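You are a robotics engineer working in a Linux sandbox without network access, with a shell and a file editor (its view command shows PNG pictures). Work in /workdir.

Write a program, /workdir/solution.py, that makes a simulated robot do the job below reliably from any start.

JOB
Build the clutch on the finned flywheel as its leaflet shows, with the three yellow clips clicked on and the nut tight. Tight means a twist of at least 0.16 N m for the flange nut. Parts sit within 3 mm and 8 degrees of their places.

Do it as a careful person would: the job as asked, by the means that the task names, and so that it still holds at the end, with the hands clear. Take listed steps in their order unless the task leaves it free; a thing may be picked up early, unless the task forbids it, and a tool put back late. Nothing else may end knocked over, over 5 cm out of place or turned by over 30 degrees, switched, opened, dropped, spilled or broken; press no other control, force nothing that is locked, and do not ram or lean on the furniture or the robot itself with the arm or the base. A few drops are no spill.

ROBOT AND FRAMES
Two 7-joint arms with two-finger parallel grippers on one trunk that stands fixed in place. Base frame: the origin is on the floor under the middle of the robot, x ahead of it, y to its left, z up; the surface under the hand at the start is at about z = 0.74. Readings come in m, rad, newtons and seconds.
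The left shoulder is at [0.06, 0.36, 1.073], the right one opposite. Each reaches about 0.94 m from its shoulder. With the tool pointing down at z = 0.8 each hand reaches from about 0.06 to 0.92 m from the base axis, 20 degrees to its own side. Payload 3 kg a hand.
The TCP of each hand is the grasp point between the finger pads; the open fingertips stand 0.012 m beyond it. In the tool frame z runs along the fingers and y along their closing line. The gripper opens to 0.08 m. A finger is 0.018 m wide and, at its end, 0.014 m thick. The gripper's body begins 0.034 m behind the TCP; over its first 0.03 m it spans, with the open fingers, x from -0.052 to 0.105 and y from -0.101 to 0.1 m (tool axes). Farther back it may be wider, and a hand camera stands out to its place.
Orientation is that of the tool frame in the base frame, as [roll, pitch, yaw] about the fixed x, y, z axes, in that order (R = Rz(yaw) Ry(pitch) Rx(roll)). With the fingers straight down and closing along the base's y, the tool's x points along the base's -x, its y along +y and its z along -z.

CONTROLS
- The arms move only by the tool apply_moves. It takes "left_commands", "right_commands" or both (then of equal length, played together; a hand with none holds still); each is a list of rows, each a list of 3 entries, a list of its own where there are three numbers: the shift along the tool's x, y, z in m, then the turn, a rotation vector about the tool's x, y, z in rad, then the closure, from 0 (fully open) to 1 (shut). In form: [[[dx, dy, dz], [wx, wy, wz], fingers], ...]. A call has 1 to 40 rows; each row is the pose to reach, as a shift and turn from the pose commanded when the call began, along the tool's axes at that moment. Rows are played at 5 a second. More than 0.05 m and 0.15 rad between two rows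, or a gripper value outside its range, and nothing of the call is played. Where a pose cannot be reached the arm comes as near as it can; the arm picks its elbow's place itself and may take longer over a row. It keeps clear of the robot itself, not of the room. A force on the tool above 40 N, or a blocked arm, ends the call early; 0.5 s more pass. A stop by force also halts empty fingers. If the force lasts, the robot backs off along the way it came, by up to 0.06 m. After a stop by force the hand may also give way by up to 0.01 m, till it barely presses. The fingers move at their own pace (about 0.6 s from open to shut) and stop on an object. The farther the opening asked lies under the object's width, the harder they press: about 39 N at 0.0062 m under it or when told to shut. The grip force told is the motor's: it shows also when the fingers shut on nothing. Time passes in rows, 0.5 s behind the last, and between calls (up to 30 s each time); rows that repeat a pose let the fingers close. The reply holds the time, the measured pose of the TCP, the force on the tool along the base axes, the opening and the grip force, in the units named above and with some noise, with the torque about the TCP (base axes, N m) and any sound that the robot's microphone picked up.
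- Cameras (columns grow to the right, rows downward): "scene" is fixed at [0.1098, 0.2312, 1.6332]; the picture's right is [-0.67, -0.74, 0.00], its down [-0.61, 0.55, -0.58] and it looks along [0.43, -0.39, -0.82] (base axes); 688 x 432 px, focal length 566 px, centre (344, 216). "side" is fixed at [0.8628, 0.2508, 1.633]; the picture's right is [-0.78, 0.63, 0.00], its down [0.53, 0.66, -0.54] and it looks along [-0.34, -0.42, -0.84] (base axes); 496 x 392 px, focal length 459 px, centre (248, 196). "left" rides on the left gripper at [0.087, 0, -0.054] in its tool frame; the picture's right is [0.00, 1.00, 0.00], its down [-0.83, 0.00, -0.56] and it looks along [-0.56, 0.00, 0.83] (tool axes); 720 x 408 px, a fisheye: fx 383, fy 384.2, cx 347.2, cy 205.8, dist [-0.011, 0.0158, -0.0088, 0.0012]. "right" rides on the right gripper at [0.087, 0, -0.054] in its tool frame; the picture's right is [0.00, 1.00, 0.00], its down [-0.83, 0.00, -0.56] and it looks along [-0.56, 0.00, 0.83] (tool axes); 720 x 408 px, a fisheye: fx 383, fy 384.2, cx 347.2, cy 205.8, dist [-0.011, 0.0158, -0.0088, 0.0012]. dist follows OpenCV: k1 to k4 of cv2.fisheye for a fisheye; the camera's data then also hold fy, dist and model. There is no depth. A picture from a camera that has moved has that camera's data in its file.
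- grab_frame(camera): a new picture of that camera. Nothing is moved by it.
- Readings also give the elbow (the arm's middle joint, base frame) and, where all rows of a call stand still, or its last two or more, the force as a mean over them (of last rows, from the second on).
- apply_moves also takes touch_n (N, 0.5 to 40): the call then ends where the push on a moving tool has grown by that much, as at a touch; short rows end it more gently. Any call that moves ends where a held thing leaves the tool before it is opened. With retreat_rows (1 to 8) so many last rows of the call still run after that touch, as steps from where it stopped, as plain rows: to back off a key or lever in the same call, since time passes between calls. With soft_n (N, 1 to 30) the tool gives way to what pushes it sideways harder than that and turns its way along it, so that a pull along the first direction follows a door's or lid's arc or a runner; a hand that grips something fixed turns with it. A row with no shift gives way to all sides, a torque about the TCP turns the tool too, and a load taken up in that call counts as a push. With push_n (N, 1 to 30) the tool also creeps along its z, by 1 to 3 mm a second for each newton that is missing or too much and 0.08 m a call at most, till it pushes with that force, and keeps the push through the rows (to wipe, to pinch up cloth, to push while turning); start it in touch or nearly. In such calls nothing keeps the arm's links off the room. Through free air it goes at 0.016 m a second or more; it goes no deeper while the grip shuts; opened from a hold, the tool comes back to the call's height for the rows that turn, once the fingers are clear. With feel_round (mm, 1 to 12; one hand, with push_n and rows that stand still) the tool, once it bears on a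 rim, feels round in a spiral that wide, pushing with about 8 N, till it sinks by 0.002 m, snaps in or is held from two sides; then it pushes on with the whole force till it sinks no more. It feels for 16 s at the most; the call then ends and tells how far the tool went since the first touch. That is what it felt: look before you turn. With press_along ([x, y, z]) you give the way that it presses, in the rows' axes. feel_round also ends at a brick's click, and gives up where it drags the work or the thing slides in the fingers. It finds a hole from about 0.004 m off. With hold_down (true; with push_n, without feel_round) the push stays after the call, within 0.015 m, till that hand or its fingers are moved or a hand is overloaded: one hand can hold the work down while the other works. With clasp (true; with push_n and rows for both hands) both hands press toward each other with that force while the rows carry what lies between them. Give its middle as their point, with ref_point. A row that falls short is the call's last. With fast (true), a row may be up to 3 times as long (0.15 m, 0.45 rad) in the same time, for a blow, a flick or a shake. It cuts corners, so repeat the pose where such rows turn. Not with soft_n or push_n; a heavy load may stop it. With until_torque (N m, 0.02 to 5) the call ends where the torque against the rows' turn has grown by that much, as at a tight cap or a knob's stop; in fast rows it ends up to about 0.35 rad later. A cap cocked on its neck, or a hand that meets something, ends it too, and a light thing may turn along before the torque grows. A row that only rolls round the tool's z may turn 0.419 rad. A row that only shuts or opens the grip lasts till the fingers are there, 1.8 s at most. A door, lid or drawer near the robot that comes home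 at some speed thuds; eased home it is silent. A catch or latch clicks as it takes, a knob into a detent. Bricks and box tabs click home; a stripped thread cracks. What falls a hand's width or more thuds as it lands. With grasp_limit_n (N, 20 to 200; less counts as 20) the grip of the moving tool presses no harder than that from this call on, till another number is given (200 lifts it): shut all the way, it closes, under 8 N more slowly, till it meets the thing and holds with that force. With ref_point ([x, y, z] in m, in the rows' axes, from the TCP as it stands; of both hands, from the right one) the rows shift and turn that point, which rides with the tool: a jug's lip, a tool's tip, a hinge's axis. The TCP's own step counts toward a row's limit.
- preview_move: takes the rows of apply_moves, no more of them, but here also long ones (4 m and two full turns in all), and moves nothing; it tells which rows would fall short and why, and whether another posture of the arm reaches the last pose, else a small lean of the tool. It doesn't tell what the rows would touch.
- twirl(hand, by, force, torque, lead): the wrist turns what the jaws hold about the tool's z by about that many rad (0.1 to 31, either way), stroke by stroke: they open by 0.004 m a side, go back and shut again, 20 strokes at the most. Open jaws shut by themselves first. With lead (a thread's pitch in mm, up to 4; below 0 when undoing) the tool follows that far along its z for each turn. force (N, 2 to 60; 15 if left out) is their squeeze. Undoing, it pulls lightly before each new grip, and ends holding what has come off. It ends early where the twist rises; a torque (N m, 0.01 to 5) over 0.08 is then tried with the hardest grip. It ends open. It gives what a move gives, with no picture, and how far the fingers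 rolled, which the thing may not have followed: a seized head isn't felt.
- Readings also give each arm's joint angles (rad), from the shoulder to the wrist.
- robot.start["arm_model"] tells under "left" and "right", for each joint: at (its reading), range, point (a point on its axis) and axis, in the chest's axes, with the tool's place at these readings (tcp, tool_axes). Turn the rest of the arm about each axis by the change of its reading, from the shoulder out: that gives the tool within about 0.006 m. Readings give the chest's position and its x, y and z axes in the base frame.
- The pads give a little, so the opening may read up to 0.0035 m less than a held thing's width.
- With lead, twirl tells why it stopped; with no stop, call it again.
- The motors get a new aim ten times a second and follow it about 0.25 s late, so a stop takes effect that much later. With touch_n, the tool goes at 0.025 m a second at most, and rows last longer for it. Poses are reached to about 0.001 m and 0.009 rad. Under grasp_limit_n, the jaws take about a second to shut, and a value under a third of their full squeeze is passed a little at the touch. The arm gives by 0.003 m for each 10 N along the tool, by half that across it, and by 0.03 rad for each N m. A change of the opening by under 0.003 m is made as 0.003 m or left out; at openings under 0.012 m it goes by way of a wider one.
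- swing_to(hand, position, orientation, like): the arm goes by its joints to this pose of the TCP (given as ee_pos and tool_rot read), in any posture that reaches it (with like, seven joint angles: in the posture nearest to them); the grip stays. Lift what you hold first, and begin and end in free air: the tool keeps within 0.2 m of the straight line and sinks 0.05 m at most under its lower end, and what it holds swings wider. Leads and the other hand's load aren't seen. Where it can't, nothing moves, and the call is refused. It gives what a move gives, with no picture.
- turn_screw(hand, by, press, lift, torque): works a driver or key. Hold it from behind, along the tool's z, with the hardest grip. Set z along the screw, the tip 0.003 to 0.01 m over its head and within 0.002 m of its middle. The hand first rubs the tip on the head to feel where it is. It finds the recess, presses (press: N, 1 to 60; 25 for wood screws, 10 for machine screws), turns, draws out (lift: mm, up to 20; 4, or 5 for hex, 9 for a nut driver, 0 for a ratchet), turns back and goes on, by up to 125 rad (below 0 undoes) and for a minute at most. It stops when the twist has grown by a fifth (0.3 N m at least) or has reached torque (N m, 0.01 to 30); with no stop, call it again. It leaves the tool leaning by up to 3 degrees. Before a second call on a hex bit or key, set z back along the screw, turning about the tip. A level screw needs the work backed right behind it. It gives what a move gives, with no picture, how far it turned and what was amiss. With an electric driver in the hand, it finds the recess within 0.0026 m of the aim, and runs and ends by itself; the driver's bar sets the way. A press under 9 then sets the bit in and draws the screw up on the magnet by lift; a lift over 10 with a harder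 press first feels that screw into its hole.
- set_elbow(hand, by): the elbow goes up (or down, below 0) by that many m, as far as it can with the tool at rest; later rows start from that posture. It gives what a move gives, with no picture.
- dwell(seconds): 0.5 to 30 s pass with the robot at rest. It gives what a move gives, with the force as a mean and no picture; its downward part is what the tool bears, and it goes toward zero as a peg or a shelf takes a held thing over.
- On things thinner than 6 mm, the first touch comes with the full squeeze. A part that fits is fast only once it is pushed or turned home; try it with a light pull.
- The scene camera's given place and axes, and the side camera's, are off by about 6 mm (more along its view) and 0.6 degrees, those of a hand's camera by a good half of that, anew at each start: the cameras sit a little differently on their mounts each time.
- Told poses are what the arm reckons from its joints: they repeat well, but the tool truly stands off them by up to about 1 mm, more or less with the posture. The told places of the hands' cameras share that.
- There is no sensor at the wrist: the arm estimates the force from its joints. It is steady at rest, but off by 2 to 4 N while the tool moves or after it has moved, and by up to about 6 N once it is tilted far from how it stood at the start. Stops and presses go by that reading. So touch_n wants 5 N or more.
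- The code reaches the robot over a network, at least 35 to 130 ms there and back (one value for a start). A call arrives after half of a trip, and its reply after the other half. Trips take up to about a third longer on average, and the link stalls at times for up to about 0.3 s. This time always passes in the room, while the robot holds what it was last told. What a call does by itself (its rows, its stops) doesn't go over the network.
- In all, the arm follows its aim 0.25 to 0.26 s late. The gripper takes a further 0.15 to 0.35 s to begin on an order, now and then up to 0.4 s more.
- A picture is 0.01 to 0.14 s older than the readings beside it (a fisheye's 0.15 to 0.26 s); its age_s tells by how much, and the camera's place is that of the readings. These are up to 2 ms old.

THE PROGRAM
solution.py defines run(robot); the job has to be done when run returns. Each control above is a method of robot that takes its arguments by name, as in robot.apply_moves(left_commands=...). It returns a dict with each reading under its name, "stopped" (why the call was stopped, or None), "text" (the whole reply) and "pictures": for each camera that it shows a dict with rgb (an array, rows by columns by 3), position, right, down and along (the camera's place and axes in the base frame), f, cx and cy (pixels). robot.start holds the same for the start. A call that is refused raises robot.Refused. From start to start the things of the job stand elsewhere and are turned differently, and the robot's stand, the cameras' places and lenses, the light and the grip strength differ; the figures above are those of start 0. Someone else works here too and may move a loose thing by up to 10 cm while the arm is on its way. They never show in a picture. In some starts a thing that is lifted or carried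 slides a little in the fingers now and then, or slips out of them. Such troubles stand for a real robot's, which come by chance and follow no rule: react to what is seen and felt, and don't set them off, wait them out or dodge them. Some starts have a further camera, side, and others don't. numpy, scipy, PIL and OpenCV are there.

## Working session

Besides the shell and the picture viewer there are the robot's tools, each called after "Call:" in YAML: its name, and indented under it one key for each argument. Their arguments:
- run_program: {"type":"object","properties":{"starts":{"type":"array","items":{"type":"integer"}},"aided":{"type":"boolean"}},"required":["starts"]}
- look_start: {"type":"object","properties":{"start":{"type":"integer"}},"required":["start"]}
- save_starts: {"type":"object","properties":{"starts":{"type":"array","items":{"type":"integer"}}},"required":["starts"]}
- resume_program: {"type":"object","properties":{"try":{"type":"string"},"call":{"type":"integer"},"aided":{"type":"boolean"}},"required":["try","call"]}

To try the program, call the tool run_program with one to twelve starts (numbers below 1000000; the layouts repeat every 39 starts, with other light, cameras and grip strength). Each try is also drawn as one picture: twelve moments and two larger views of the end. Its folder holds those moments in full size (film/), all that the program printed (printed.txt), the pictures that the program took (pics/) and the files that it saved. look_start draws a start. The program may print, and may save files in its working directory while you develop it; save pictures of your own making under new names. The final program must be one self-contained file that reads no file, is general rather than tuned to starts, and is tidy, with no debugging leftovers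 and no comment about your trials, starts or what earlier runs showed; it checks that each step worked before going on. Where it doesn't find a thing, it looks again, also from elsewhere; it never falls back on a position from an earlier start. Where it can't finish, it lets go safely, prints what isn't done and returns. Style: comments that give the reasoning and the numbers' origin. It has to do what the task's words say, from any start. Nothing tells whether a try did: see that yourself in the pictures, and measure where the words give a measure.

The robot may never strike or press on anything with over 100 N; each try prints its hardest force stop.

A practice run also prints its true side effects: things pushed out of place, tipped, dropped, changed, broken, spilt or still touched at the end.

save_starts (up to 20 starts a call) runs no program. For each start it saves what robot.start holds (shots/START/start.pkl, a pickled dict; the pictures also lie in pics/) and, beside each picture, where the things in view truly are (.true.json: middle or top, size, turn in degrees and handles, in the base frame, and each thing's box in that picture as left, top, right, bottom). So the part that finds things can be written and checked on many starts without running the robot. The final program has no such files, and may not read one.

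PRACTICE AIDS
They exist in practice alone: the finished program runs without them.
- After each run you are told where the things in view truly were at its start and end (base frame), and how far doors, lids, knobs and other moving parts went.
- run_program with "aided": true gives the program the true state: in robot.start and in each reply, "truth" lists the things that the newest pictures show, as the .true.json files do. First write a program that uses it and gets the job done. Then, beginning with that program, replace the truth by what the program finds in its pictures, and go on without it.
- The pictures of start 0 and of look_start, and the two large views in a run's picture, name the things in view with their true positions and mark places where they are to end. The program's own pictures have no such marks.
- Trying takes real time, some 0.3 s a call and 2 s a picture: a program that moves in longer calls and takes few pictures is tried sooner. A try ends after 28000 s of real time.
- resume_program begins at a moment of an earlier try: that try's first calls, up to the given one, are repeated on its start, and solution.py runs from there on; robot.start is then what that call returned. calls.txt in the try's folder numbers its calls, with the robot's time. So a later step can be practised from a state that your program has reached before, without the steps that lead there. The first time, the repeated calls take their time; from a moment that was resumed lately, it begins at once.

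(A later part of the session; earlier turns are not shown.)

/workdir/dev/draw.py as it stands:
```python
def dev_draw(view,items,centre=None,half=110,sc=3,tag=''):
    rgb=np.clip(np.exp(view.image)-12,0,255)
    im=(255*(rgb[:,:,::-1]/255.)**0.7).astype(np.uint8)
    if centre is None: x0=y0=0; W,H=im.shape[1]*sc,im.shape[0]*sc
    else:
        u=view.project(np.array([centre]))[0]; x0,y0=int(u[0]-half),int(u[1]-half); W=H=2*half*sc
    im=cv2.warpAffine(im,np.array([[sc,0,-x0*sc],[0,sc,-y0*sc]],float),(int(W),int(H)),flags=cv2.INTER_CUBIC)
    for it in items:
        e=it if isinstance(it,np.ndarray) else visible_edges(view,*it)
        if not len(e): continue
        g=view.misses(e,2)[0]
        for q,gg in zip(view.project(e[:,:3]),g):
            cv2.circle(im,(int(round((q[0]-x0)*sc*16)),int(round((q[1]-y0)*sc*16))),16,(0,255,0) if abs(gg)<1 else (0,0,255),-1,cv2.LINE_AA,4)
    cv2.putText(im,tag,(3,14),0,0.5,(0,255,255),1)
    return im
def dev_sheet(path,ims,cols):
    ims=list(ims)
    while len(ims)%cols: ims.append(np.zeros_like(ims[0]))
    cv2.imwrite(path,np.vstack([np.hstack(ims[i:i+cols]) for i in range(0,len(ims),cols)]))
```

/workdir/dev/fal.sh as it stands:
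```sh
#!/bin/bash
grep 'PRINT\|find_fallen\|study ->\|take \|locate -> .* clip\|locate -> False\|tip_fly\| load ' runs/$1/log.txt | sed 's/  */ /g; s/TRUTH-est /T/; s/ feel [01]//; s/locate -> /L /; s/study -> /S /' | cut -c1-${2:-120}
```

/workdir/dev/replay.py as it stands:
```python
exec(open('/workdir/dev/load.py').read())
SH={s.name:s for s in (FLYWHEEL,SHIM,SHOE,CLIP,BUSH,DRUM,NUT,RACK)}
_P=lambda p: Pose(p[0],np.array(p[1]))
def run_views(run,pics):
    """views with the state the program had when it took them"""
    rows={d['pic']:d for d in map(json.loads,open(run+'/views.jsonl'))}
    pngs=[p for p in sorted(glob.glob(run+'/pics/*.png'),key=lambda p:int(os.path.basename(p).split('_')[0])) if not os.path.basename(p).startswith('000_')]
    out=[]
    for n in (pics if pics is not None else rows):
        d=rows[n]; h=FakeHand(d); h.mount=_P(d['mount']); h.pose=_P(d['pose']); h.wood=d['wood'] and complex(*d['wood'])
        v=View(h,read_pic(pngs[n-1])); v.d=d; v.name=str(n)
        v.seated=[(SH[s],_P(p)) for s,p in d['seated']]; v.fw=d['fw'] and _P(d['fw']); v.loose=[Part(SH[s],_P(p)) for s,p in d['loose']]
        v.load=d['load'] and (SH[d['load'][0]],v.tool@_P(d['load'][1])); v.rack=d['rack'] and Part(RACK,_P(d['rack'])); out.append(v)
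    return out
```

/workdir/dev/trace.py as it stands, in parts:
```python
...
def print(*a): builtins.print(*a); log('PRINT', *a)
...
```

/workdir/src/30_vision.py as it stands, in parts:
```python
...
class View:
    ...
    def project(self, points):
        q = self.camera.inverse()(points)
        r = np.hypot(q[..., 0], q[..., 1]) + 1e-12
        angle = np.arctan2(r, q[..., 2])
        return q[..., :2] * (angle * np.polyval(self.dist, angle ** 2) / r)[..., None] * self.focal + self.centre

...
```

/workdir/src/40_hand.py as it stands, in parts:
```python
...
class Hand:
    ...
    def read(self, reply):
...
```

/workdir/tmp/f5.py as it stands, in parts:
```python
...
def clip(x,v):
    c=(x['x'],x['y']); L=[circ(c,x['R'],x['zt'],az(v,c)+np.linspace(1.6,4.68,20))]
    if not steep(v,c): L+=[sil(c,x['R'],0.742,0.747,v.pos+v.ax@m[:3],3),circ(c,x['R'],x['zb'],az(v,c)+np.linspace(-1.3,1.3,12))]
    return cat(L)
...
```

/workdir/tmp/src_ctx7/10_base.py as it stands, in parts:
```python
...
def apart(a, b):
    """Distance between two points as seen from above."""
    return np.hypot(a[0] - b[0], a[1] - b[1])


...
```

```bash
cd /workdir && python3 - <<'E'
import numpy as np,glob
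for f in sorted(glob.glob('runs/0[23]*/map.npz')):
    z=np.load(f); fx=z['fixtures']; t=fx[(fx[:,2]>1.1)&(fx[:,1]<-0.3)&(fx[:,0]<0.75)]
    t2=fx[(fx[:,2]>1.1)&(fx[:,1]>0.1)&(fx[:,0]<0.75)]
    b=z['bare']
    print(f[5:17], 'wall y %.3f'%t[:,1].max() if len(t) else None, 'left %.3f'%t2[:,1].min() if len(t2) else None, 'bare', b[:,:2].min(0).round(2), b[:,:2].max(0).round(2))
E
grep -h "leant" runs/*/log.txt | cut -c1-170 | head -20
```

```text
024_start42/ wall y -0.535 left 0.490 bare [ 0.3  -0.49] [0.98 0.6 ]
024_start43/ wall y -0.540 left 0.490 bare [ 0.3  -0.48] [0.98 0.6 ]
025_start42/ wall y -0.530 left 0.490 bare [ 0.3  -0.49] [0.98 0.6 ]
025_start43/ wall y -0.540 left 0.490 bare [ 0.3  -0.48] [0.98 0.6 ]
028_start41/ wall y -0.540 left 0.545 bare [ 0.3  -0.48] [0.98 0.6 ]
028_start44/ wall y -0.535 left 0.560 bare [ 0.3  -0.48] [0.98 0.6 ]
032_start40/ wall y -0.540 left 0.480 bare [ 0.3  -0.48] [0.98 0.6 ]
032_start41/ wall y -0.530 left 0.535 bare [ 0.3  -0.48] [0.98 0.6 ]
032_start44/ wall y -0.535 left 0.555 bare [ 0.3  -0.48] [0.98 0.6 ]
032_start46/ wall y -0.540 left 0.565 bare [ 0.3  -0.48] [0.98 0.6 ]
033_start39/ wall y -0.420 left 0.495 bare [ 0.3  -0.48] [0.98 0.6 ]
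033_start40/ wall y -0.540 left 0.480 bare [ 0.3  -0.48] [0.98 0.6 ]
033_start46/ wall y -0.540 left 0.555 bare [ 0.3  -0.48] [0.98 0.6 ]
033_start48/ wall y -0.540 left 0.510 bare [ 0.34 -0.48] [1.04 0.6 ]
033_start58/ wall y -0.540 left 0.535 bare [ 0.3  -0.48] [0.99 0.6 ]
033_start74/ wall y -0.580 None bare [ 0.44 -0.53] [1.09 0.6 ]
034_start39/ wall y -0.525 left 0.495 bare [ 0.3  -0.48] [0.98 0.6 ]
034_start40/ wall y -0.540 left 0.485 bare [ 0.3  -0.48] [0.98 0.6 ]
034_start46/ wall y -0.540 left 0.570 bare [ 0.3  -0.48] [0.98 0.6 ]
034_start48/ wall y -0.540 left 0.510 bare [ 0.34 -0.48] [1.03 0.6 ]
035_start40/ wall y -0.540 left 0.480 bare [ 0.3  -0.48] [0.98 0.6 ]
036_start40/ wall y -0.540 left 0.490 bare [ 0.3  -0.48] [0.98 0.6 ]
037_start44/ wall y -0.535 left 0.490 bare [ 0.3  -0.48] [0.98 0.6 ]
037_start46/ wall y -0.540 left 0.570 bare [ 0.3  -0.48] [0.98 0.6 ]
038_start41/ wall y -0.535 left 0.515 bare [ 0.3  -0.48] [0.98 0.6 ]
038_start44/ wall y -0.535 left 0.555 bare [ 0.3  -0.48] [0.98 0.6 ]
  91   144    . r [ 467.3 -213.   192.7] o79.9 F [0.7, 0.5, -2.0] Tz -0.03  ['the right forearm leant on something, up to 34 N', 'stopped in row 15 (right hand): the arm 
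  92   145  . l [330.1 380.6 310.7] o79.9 F [-1.6, -0.6, 0.2] Tz 0.01  ['the right forearm leant on something, up to 6 N']
  93   146  . l [330.1 380.6 310.6] o79.9 F [-1.7, -0.6, 0.2] Tz 0.01  ['the right forearm leant on something, up to 6 N']
  94   148  . r [ 467.3 -212.9  192.8] o79.9 F [0.9, 0.5, -1.8] Tz -0.04  ['the right forearm leant on something, up to 6 N']
  95   149  . r [ 467.3 -212.9  192.8] o79.9 F [0.7, 0.6, -2.0] Tz -0.04  ['the right forearm leant on something, up to 6 N']
  96   150    . r [ 465.6 -212.1  193.5] o79.9 F [0.8, -1.4, -0.1] Tz -0.06  ['the right forearm leant on something, up to 28 N', 'stopped in row 2 (right hand): the arm 
  97   151  . l [330.5 380.7 310.5] o79.9 F [-1.3, -0.9, 0.0] Tz 0.04  ['the right forearm leant on something, up to 14 N']
  98   152  . l [330.5 380.7 310.5] o79.9 F [-1.3, -0.9, 0.0] Tz 0.04  ['the right forearm leant on something, up to 12 N']
  99   153  . r [ 465.6 -212.2  193.4] o79.9 F [0.8, -1.2, -0.2] Tz -0.06  ['the right forearm leant on something, up to 12 N']
 100   154  . r [ 465.6 -212.2  193.4] o79.9 F [0.9, -1.3, -0.3] Tz -0.06  ['the right forearm leant on something, up to 12 N']
 101   155    . r [ 464.5 -212.1  193.4] o79.9 F [1.4, 0.9, -1.3] Tz -0.1  ['the right forearm leant on something, up to 31 N', 'stopped in row 2 (right hand): the arm wa
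 102   156  . l [330.5 380.7 310.5] o79.9 F [-1.6, -0.7, 0.4] Tz 0.11  ['the right forearm leant on something, up to 13 N']
 103   157  . l [330.5 380.7 310.5] o79.9 F [-1.7, -0.7, 0.4] Tz 0.1  ['the right forearm leant on something, up to 11 N']
 104   158  . r [ 464.5 -212.2  193.3] o79.9 F [1.2, 1.1, -1.1] Tz -0.1  ['the right forearm leant on something, up to 11 N']
 105   159  . r [ 464.5 -212.2  193.3] o79.9 F [1.3, 1.1, -1.0] Tz -0.11  ['the right forearm leant on something, up to 11 N']
 106   160    . r [ 463.7 -211.9  193.7] o79.9 F [0.6, 0.8, -0.7] Tz -0.06  ['the right forearm leant on something, up to 34 N', 'hardest press of base, trunk or arm so f
 107   161  . l [330.5 380.7 310.5] o79.9 F [-0.8, -0.4, 0.5] Tz 0.12  ['the right forearm leant on something, up to 13 N', 'hardest press of base, trunk or arm so far: 3
 108   162  . l [330.5 380.7 310.4] o79.9 F [-0.7, -0.4, 0.5] Tz 0.12  ['the right forearm leant on something, up to 12 N', 'hardest press of base, trunk or arm so far: 3
 109   164  . r [ 463.8 -211.9  193.7] o79.9 F [0.6, 0.8, -0.8] Tz -0.06  ['the right forearm leant on something, up to 12 N', 'hardest press of base, trunk or arm so far
 110   165  . r [ 463.8 -211.9  193.7] o79.9 F [0.4, 0.8, -0.7] Tz -0.06  ['the right forearm leant on something, up to 12 N', 'hardest press of base, trunk or arm so far
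```

```bash
cd /workdir && dev/fal.sh 038_start44 150 | sed -n 8,70p
```

```text
 89 122 take shoe [490.5 124.3 0. ] y-123.4 t0.00 right yaw 0.22 lean 0.30
 99 134 load shoe [15.4 2.5 11.8] shift [ 5.1 -0.4 -4. ] tilt 0.02 m0.81 T[ 6. 2. -2.] tilt 0
 105 147 PRINT dropped shoe ([0.506, 0.006, 0.754], 90)
 109 155 L True clip [ 727.2 -400.8 0. ] y0.0 t0.00 m0.93 T[-0. -0. -0.] tilt 0
 109 155 take clip [ 727.2 -400.8 0. ] y0.0 t0.00 right yaw 0.00 lean 0.30
 119 167 load clip [ 6.2 -0.1 15.1] shift [ 0. -0. -0.3] tilt 0.02 m1.00 T[-1. 1. -0.] tilt 0
 125 182 PRINT dropped clip ([0.657, 0.075, 0.745], 180)
 171 240 find_fallen spots [[501.0, 5.0], [431.0, -248.0], [594.0, 336.0], [948.0, -418.0], [965.0, -431.0]]
 182 256 S False [501.1 5. 0.1] y0.0 t0.00 m0.00 T[ -71. -251. -3.] tilt 101
 192 274 S False [594. 335.9 0.1] y0.0 t0.00 m0.37 T[-164. -582. -3.] tilt 101
 203 292 S True [ 434.2 -261.1 15.7] y4.1 t1.72 m0.61 T[ 1. 0. -0.] tilt 101
 214 310 S True [499.4 5. 36.5] y-44.0 t1.59 m0.80 T[-0. -0. 1.] tilt 90
 219 324 take shoe [499.4 5. 36.5] y-44.0 t1.59 right yaw 3.97 lean 0.15
 230 341 load shoe [-5.5 1.8 4.5] shift [-0.4 1.2 0.1] tilt 1.57 m0.91 T[0. 0. 0.] tilt 89
 239 359 PRINT upright shoe T[-0. 1. 0.] tilt 0
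 242 364 L True clip [657.8 74.9 8.8] y0.0 t3.14 m0.93 T[-1. 0. 1.] tilt 180
 242 364 take clip [657.8 74.9 8.8] y0.0 t3.14 left yaw -3.14 lean 0.40
 254 385 load clip [-0.6 -0.3 7.5] shift [ 0.2 -0.3 -0.4] tilt 3.12 m0.83 T[-0. -1. -0.] tilt 179
 263 409 L False clip [530. -80. 0.1] y0.0 t0.00 m0.50 T[ 3. -3. 3.] tilt 90
 273 421 S True [535.9 -79.4 5.9] y-30.5 t1.52 m0.88 T[-0. 0. 1.] tilt 90
 273 421 take clip [535.9 -79.4 5.9] y-30.5 t1.52 right yaw -0.61 lean 0.00
 284 438 load clip [-7.7 4.3 11.3] shift [-7.1 -0. 3.6] tilt 1.53 m0.47 T[-7. 5. 5.] tilt 90
 291 446 L False clip [530. -70. 0.1] y0.0 t0.00 m0.43 T[-3. -2. 3.] tilt 90
 301 458 S True [529.9 -68.2 5.7] y151.2 t1.52 m0.00 T[-0. -0. 1.] tilt 90
 301 458 take clip [529.9 -68.2 5.7] y151.2 t1.52 right yaw -0.58 lean 0.00
 312 476 load clip [2.9 4.3 5.3] shift [ 3.4 -0. -2.6] tilt 1.53 m0.47 T[ 2. -2. -2.] tilt 90
 319 485 L False clip [530. -70. 0.1] y0.0 t0.00 m0.40 T[-0. -5. 3.] tilt 90
 329 498 S True [528.2 -78.6 6.8] y-30.0 t1.60 m0.00 T[-0. -0. 0.] tilt 90
 329 498 take clip [528.2 -78.6 6.8] y-30.0 t1.60 right yaw 1.08 lean -0.60
 340 514 load clip [ 2.9 0.2 13.3] shift [ 0. 0.2 -0.2] tilt 1.65 m0.79 T[ 0. -1. 0.] tilt 89
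 347 529 L True clip [526. -68.2 8.8] y0.0 t3.14 m0.87 T[-0. 0. 1.] tilt 180
 347 529 take clip [526. -68.2 8.8] y0.0 t3.14 right yaw -0.52 lean 0.40
 358 544 load clip [-4.5 -0.2 11.2] shift [-4.2 -0.2 2.9] tilt 3.01 m0.82 T[-3. 2. 2.] tilt 179
 367 564 L False clip [530. -80. 0.1] y0.0 t0.00 m0.47 T[-0. -0. 3.] tilt 90
 377 577 S True [532.8 -76.3 5.9] y149.5 t1.53 m0.94 T[-0. -0. 1.] tilt 90
 377 577 take clip [532.8 -76.3 5.9] y149.5 t1.53 right yaw -0.60 lean 0.00
 388 594 load clip [2.4 4.3 5.6] shift [ 2.4 -0. -2.3] tilt 1.54 m0.47 T[ 1. -1. -1.] tilt 90
 395 602 L False clip [530. -70. 0.1] y0.0 t0.00 m0.30 T[-0. -4. 3.] tilt 90
 405 615 S True [532. -70.9 5.8] y151.4 t1.53 m0.00 T[0. 1. 1.] tilt 90
 405 615 take clip [532. -70.9 5.8] y151.4 t1.53 right yaw -0.57 lean 0.00
 416 633 load clip [-7.3 4.3 10.7] shift [-7.3 -0. 3.4] tilt 1.53 m0.47 T[-8. 4. 5.] tilt 90
 423 640 L False clip [530. -70. 0.1] y0.0 t0.00 m0.63 T[-5. 1. 3.] tilt 90
 433 653 S True [527.3 -65.8 5.8] y147.5 t1.54 m0.78 T[0. 0. 1.] tilt 90
 433 653 take clip [527.3 -65.8 5.8] y147.5 t1.54 right yaw -0.62 lean 0.00
 444 671 load clip [-2.8 3.4 13.1] shift [-3.2 -0.9 5.9] tilt 1.54 m0.47 T[-3. 4. 6.] tilt 90
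 452 680 L False clip [530. -70. 0.1] y0.0 t0.00 m0.50 T[-6. -0. 3.] tilt 90
 462 692 S True [521.8 -73.5 6.8] y-32.1 t1.58 m0.00 T[ 0. -0. 0.] tilt 90
 462 692 take clip [521.8 -73.5 6.8] y-32.1 t1.58 right yaw 1.03 lean -0.60
 473 708 load clip [ 3.1 -0.2 14.1] shift [-0.4 -0.1 -0.2] tilt 1.63 m0.62 T[-0. -0. 1.] tilt 90
 480 723 L True clip [530.4 -69.9 8.8] y0.0 t3.14 m0.97 T[-0. -0. -0.] tilt 180
 480 723 take clip [530.4 -69.9 8.8] y0.0 t3.14 right yaw -0.52 lean 0.40
 491 737 load clip [-2.7 -0. 10.3] shift [-2.3 -0. 2.2] tilt 2.94 m0.82 T[-2. 1. 1.] tilt 180
 500 758 L False clip [530. -80. 0.1] y0.0 t0.00 m0.50 T[-4. -0. 3.] tilt 90
 510 770 S True [527.3 -75.6 6.5] y161.5 t1.57 m0.83 T[ 0. -0. 0.] tilt 90
 510 770 take clip [527.3 -75.6 6.5] y161.5 t1.57 right yaw -0.33 lean 0.00
 521 787 load clip [-2.2 5.4 12.6] shift [-1.9 1. 5.3] tilt 1.57 m0.52 T[-3. -0. 6.] tilt 90
 528 796 L True clip [517.3 -85.9 8.8] y0.0 t3.14 m0.97 T[-0. -0. 1.] tilt 180
 528 796 take clip [517.3 -85.9 8.8] y0.0 t3.14 right yaw -0.52 lean 0.40
 539 810 load clip [-3.1 -0.2 10.3] shift [-2.3 -0.2 2.2] tilt 2.93 m0.88 T[-2. 1. 1.] tilt 180
 548 831 L False clip [530. -80. 0.1] y0.0 t0.00 m0.50 T[ 1. -0. 3.] tilt 90
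 558 844 S True [533.4 -76.4 5.6] y-28.6 t1.52 m0.82 T[-0. 0. 1.] tilt 90
 558 844 take clip [533.4 -76.4 5.6] y-28.6 t1.52 right yaw -0.58 lean 0.00
 569 862 load clip [2.6 4.3 5.4] shift [ 2.3 -0. -2.3] tilt 1.52 m0.47 T[ 2. -0. -1.] tilt 90
```

```bash
cd /workdir && cat dev/load.py | head -60; grep -n "study clip" -A14 runs/038_start44/log.txt | grep "look ->\|study ->" | head -32 | cut -c1-130
```

```text
import pickle,glob,sys,os,json,time
for f in sorted(glob.glob('/workdir/src/[1-8]*.py'))+['/workdir/dev/draw.py']: exec(compile(open(f).read(),f,'exec'))
np.set_printoptions(suppress=True,linewidth=200,precision=4)
class FakeHand:
    def __init__(s,d): s.told_mount=s.mount=Pose(*map(np.array,d['told'])); s.opening=d['opening']; s.side=d['side']
def load_views(pattern,hands=None):
    hands={} if hands is None else hands; out=[]
    for f in sorted(glob.glob(pattern)):
        d=pickle.load(open(f,'rb')); h=hands.setdefault(d['side'],FakeHand(d)); h.opening=d['opening']
        if 'mount' in d and not hasattr(h,'own'): h.mount=Pose(*d['mount'])
        h.pose=Pose(d['pos'],d['axes'])
        v=View(h,d['pic']); v.name=os.path.basename(f)[:-4]; v.d=d; out.append(v)
    return out
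def read_pic(png):
    j=json.load(open(png[:-4]+'.json')); j['rgb']=cv2.imread(png)[:,:,::-1].copy(); return j
def survey_views(run):
    info=json.load(open(run+'/info.json')); pngs=[p for p in sorted(glob.glob(run+'/pics/*.png')) if '000_' not in p]
    hands={}; out=[]
    for d,png in zip(info['views'],pngs):
        new=d['side'] not in hands; h=hands.setdefault(d['side'],FakeHand(d)); h.opening=d['opening']; pic=read_pic(png)
        h.pose=camera_pose(pic)@Pose(*map(np.array,d['told'])).inverse(); v=View(h,pic); v.name=png[-13:-4]; out.append(v)
    for side in hands:
        mine=[v for v in out if v.hand.side==side]; find_pads(hands[side],min(mine,key=lambda v:v.tool.pos[0])); hands[side].wood=np.median(np.vstack([v.chroma[v.clear>0] for v in mine]),axis=0)@(1,1j)
    return out,info['things']
SURVEYS=sorted(glob.glob('/workdir/runs/01[78]_start*'))
290- 267   413    look -> pic 67 yaw -0.79 lean -0.00 elbow [ 0.22 -0.26  1.34]
292- 270   417    look -> pic 68 yaw 0.53 lean -0.00 elbow [ 0.22 -0.27  1.34]
294- 273   421    look -> pic 69 yaw 1.83 lean -0.00 elbow [ 0.22 -0.27  1.34]
296- 273   421   study -> True [535.9 -79.4   5.9] y-30.5 t1.52 m0.88 TRUTH-est [-0.  0.  1.] tilt 90
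325- 295   451    look -> pic 73 yaw -0.79 lean -0.00 elbow [ 0.22 -0.26  1.34]
327- 298   454    look -> pic 74 yaw 0.53 lean 0.00 elbow [ 0.22 -0.26  1.34]
329- 301   458    look -> pic 75 yaw 1.83 lean 0.00 elbow [ 0.22 -0.26  1.34]
332- 301   458   study -> True [529.9 -68.2   5.7] y151.2 t1.52 m0.00 TRUTH-est [-0. -0.  1.] tilt 90
361- 323   490    look -> pic 79 yaw -0.79 lean 0.00 elbow [ 0.22 -0.26  1.34]
363- 326   494    look -> pic 80 yaw 0.52 lean -0.00 elbow [ 0.22 -0.26  1.34]
365- 329   498    look -> pic 81 yaw 1.83 lean 0.00 elbow [ 0.22 -0.26  1.34]
368- 329   498   study -> True [528.2 -78.6   6.8] y-30.0 t1.60 m0.00 TRUTH-est [-0. -0.  0.] tilt 90
424- 371   569    look -> pic 88 yaw -0.79 lean 0.00 elbow [ 0.22 -0.26  1.34]
426- 374   573    look -> pic 89 yaw 0.53 lean 0.00 elbow [ 0.22 -0.27  1.34]
428- 377   577    look -> pic 90 yaw 1.83 lean 0.00 elbow [ 0.22 -0.27  1.34]
430- 377   577   study -> True [532.8 -76.3   5.9] y149.5 t1.53 m0.94 TRUTH-est [-0. -0.  1.] tilt 90
458- 399   607    look -> pic 94 yaw -0.79 lean -0.00 elbow [ 0.22 -0.26  1.34]
460- 402   611    look -> pic 95 yaw 0.53 lean 0.00 elbow [ 0.22 -0.26  1.34]
462- 405   615    look -> pic 96 yaw 1.83 lean -0.00 elbow [ 0.22 -0.26  1.34]
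465- 405   615   study -> True [532.  -70.9   5.8] y151.4 t1.53 m0.00 TRUTH-est [0. 1. 1.] tilt 90
492- 427   645    look -> pic 100 yaw -0.79 lean 0.00 elbow [ 0.22 -0.26  1.34]
494- 430   649    look -> pic 101 yaw 0.52 lean -0.00 elbow [ 0.22 -0.26  1.34]
496- 433   653    look -> pic 102 yaw 1.83 lean 0.00 elbow [ 0.22 -0.26  1.34]
499- 433   653   study -> True [527.3 -65.8   5.8] y147.5 t1.54 m0.78 TRUTH-est [0. 0. 1.] tilt 90
528- 456   684    look -> pic 106 yaw -0.79 lean -0.00 elbow [ 0.22 -0.26  1.34]
530- 459   688    look -> pic 107 yaw 0.53 lean -0.00 elbow [ 0.22 -0.26  1.34]
532- 462   692    look -> pic 108 yaw 1.83 lean 0.00 elbow [ 0.22 -0.26  1.34]
535- 462   692   study -> True [521.8 -73.5   6.8] y-32.1 t1.58 m0.00 TRUTH-est [ 0. -0.  0.] tilt 90
591- 504   763    look -> pic 115 yaw -0.79 lean 0.00 elbow [ 0.22 -0.26  1.34]
593- 507   766    look -> pic 116 yaw 0.52 lean -0.00 elbow [ 0.22 -0.26  1.34]
595- 510   770    look -> pic 117 yaw 1.83 lean -0.00 elbow [ 0.22 -0.27  1.34]
597- 510   770   study -> True [527.3 -75.6   6.5] y161.5 t1.57 m0.83 TRUTH-est [ 0. -0.  0.] tilt 90
```

```bash
cd /workdir && cat > tmp/lc.py <<'E'
exec(open('/workdir/dev/replay.py').read())
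sets=[(67,68,69),(73,74,75),(79,80,81),(88,89,90),(94,95,96),(106,107,108)]
rows=[]
for s in sets:
    vs=run_views('runs/038_start44',s); row=[]
    for v in vs:
        t=min([t for t in v.d['truth'] if 'clip' in t['name']],key=lambda t:apart(t['centre'],(0.53,-0.075)))
        c=v.project(np.array(t['centre'])).round().astype(int); im=(np.exp(v.image)-12).clip(0,255).astype(np.uint8)
        row.append(cv2.resize(im[c[1]-24:c[1]+24,c[0]-24:c[0]+24],None,fx=4,fy=4,interpolation=cv2.INTER_CUBIC))
    rows.append(np.hstack(row))
im=np.vstack([np.hstack(rows[i:i+2]) for i in range(0,6,2)])
cv2.imwrite('tmp/lc.png',im[:,:,::-1])
E
python3 tmp/lc.py
```

```text
(no output)
```

View /workdir/tmp/lc.png

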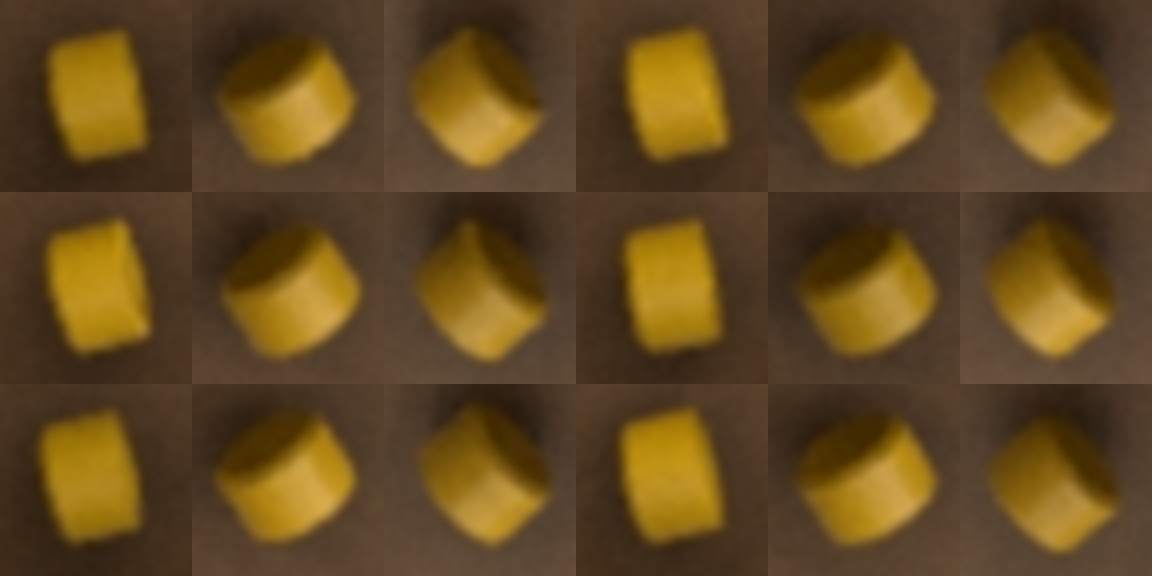

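```bash
cd /workdir && grep -n "survey ->\|find_fallen\|any_way\|study ->\|PRINT" runs/038_start41/log.txt | sed 's/  */ /g' | cut -c1-260 | sed -n 1,34p
```

```text
32: 40 41 survey -> fw [ 469.7 -158.3 0. ] y60.0 t0.00; drum [ 619. -304.]; bush [ 733. -302.]; shoe [503. 6.]; shoe [711. 45.]; shoe [ 702. -121.]; nut [ 618. -147.]; clip [ 552. -479.]; clip [779. -19.]; clip [642. -47.]; shim [596. 84.]; shim [597. -10.]; s
41: 46 51 find_fallen spots [[597.0, 283.0], [685.0, 325.0], [593.0, 336.0], [767.0, 326.0], [1029.0, -292.0]]
75: 78 96 PRINT dropped bush ([0.449, -0.267, 0.753], 101)
92: 92 117 PRINT exp trouble the right hand did not get where it was sent
124: 117 158 PRINT dropped nut ([0.411, 0.013, 0.747], 180)
147: 136 186 PRINT dropped clip ([0.64, -0.048, 0.744], 0)
179: 176 228 survey -> fw [ 468. -158.4 0. ] y62.0 t0.00; drum [ 618. -304.]; shoe [502. 5.]; shoe [710. 45.]; shoe [ 700. -121.]; clip [519. -69.]; clip [634. 69.]; clip [640. -48.]; shim [596. 84.]; shim [596. -10.]; shim [596. 37.]
188: 182 239 find_fallen spots [[587.0, 87.0], [413.0, 17.0], [409.0, 6.0], [450.0, -268.0], [594.0, 336.0]]
198: 193 254 any_way [592.8 60.2] [578.3 65.3 13.7] y-56.3 t1.18 merit 0.38 m0.38
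199: 193 254 study -> False [586.7 86.7 0. ] y0.0 t0.00 m0.38 TRUTH-est [-138. -354. -3.] tilt 101
208: 203 269 any_way [412.6 10.5] [412.7 11.6 7.5] y-159.4 t0.44 merit 0.00 m0.31
209: 203 269 study -> False [412.9 16.6 0. ] y0.0 t0.00 m0.00 TRUTH-est [ 36. -284. -3.] tilt 101
218: 213 285 any_way [412. 10.8] [414.3 7.8 0.5] y76.1 t0.48 merit 0.00 m0.32
219: 213 285 study -> False [408.6 5.7 0. ] y0.0 t0.00 m0.00 TRUTH-est [ 40. -273. -3.] tilt 101
228: 223 300 any_way [592.4 59.7] [597. 64.6 12.6] y101.2 t1.40 merit 0.00 m0.31
229: 223 300 study -> False [586.7 86.7 0. ] y0.0 t0.00 m0.00 TRUTH-est [-176. -74. -0.] tilt 180
238: 233 315 any_way [412.4 10.7] [411. 12.2 14. ] y-101.7 t3.13 merit 0.74 m0.74
239: 233 315 study -> True [411. 12.2 14. ] y-101.7 t3.13 m0.74 TRUTH-est [0. 1. 0.] tilt 180
286: 272 382 any_way [439.8 -65.3] [444.1 -65.2 6.5] y88.0 t1.60 merit 0.79 m0.79
287: 272 382 any_way [ 412.3 -119.1] [ 427. -127.7 5.4] y88.2 t1.47 merit 0.00 m0.09
288: 272 382 study -> True [444.1 -65.2 6.5] y88.0 t1.60 m0.00 TRUTH-est [ 0. -1. 1.] tilt 90
353: 324 472 any_way [439.5 -57.9] [443.8 -57.7 6.5] y93.2 t1.57 merit 0.79 m0.79
354: 324 472 any_way [ 418.9 -106.1] [ 418.8 -108.5 6.9] y8.5 t1.45 merit 0.00 m0.01
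355: 324 472 study -> True [443.8 -57.7 6.5] y93.2 t1.57 m0.00 TRUTH-est [ 1. -0. 0.] tilt 90
417: 376 563 any_way [442.5 -57.7] [447. -58. 6.3] y83.8 t1.59 merit 0.80 m0.80
418: 376 563 any_way [ 420.9 -105.2] [ 423.3 -109.6 7. ] y17.0 t1.57 merit 0.00 m0.02
419: 376 563 study -> True [447. -58. 6.3] y83.8 t1.59 m0.00 TRUTH-est [ 0. -0. 1.] tilt 90
481: 428 653 any_way [439.7 -64.7] [444.1 -64.7 6.3] y90.2 t1.58 merit 0.80 m0.80
482: 428 653 any_way [ 409.4 -120.2] [ 399.3 -122.6 7.2] y-70.6 t1.45 merit 0.00 m0.07
483: 428 653 study -> True [444.1 -64.7 6.3] y90.2 t1.58 m0.00 TRUTH-est [ 0. -0. 1.] tilt 90
545: 480 744 any_way [439.8 -61.6] [444.1 -61.9 6.6] y85.9 t1.59 merit 0.75 m0.75
546: 480 744 any_way [ 422.7 -105.7] [ 430.9 -108.5 9.2] y53.8 t1.85 merit 0.00 m0.02
547: 480 744 study -> True [444.1 -61.9 6.6] y85.9 t1.59 m0.00 TRUTH-est [ 0. -0. 0.] tilt 90
609: 532 836 any_way [440.2 -57.3] [435.9 -56.9 6.1] y-90.9 t1.55 merit 0.76 m0.76
```

```bash
cd /workdir && grep -n "not where it was" -B9 runs/038_start44/log.txt | head -14 | sed 's/  */ /g' | cut -c1-170; cat dev/draw.py
```

```text
76- 78 106 examine clip [ 726.4 -112.4 0. ] y-0.0 t0.00 right yaw 1.83 lean 0.30 feel 0
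77- 79 110 . r [ 732.7 -135. 96.5] o45.8 F [-1.3, -0.7, -0.4] Tz -0.22 e-289 swing 
78- 81 111 look -> pic 23 yaw 1.83 lean 0.30 elbow [ 0.33 -0.29 1.24]
79- 81 111 locate -> True clip [ 727.2 -112.2 -0. ] y0.0 t0.00 m0.90 TRUTH-est [-0. 0. -0.] tilt 0
80- 81 111 take clip [ 727.2 -112.2 -0. ] y0.0 t0.00 right yaw 1.83 lean 0.30 feel 0
81- 82 112 . r [ 732.6 -135.2 96.6] o23.8 F [-1.3, -0.9, -0.4] Tz -0.17 e-289 
82- 83 114 . r [ 730. -119.6 46.8] o23.8 F [0.1, -0.8, 1.1] Tz -0.02 e-281 
83- 85 115 truth new pivot clip [0.753, -0.026, 0.744] 169.0 0
84- 85 115 look -> pic 24 yaw 1.83 lean 0.30 elbow [ 0.35 -0.28 1.21]
85: 85 115 PRINT exp trouble the clip is not where it was
def dev_draw(view,items,centre=None,half=110,sc=3,tag=''):
    rgb=np.clip(np.exp(view.image)-12,0,255)
    im=(255*(rgb[:,:,::-1]/255.)**0.7).astype(np.uint8)
    if centre is None: x0=y0=0; W,H=im.shape[1]*sc,im.shape[0]*sc
    else:
        u=view.project(np.array([centre]))[0]; x0,y0=int(u[0]-half),int(u[1]-half); W=H=2*half*sc
    im=cv2.warpAffine(im,np.array([[sc,0,-x0*sc],[0,sc,-y0*sc]],float),(int(W),int(H)),flags=cv2.INTER_CUBIC)
    for it in items:
        e=it if isinstance(it,np.ndarray) else visible_edges(view,*it)
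        if not len(e): continue
        g=view.misses(e,2)[0]
        for q,gg in zip(view.project(e[:,:3]),g):
            cv2.circle(im,(int(round((q[0]-x0)*sc*16)),int(round((q[1]-y0)*sc*16))),16,(0,255,0) if abs(gg)<1 else (0,0,255),-1,cv2.LINE_AA,4)
    cv2.putText(im,tag,(3,14),0,0.5,(0,255,255),1)
    return im
def dev_sheet(path,ims,cols):
    ims=list(ims)
    while len(ims)%cols: ims.append(np.zeros_like(ims[0]))
    cv2.imwrite(path,np.vstack([np.hstack(ims[i:i+cols]) for i in range(0,len(ims),cols)]))
```

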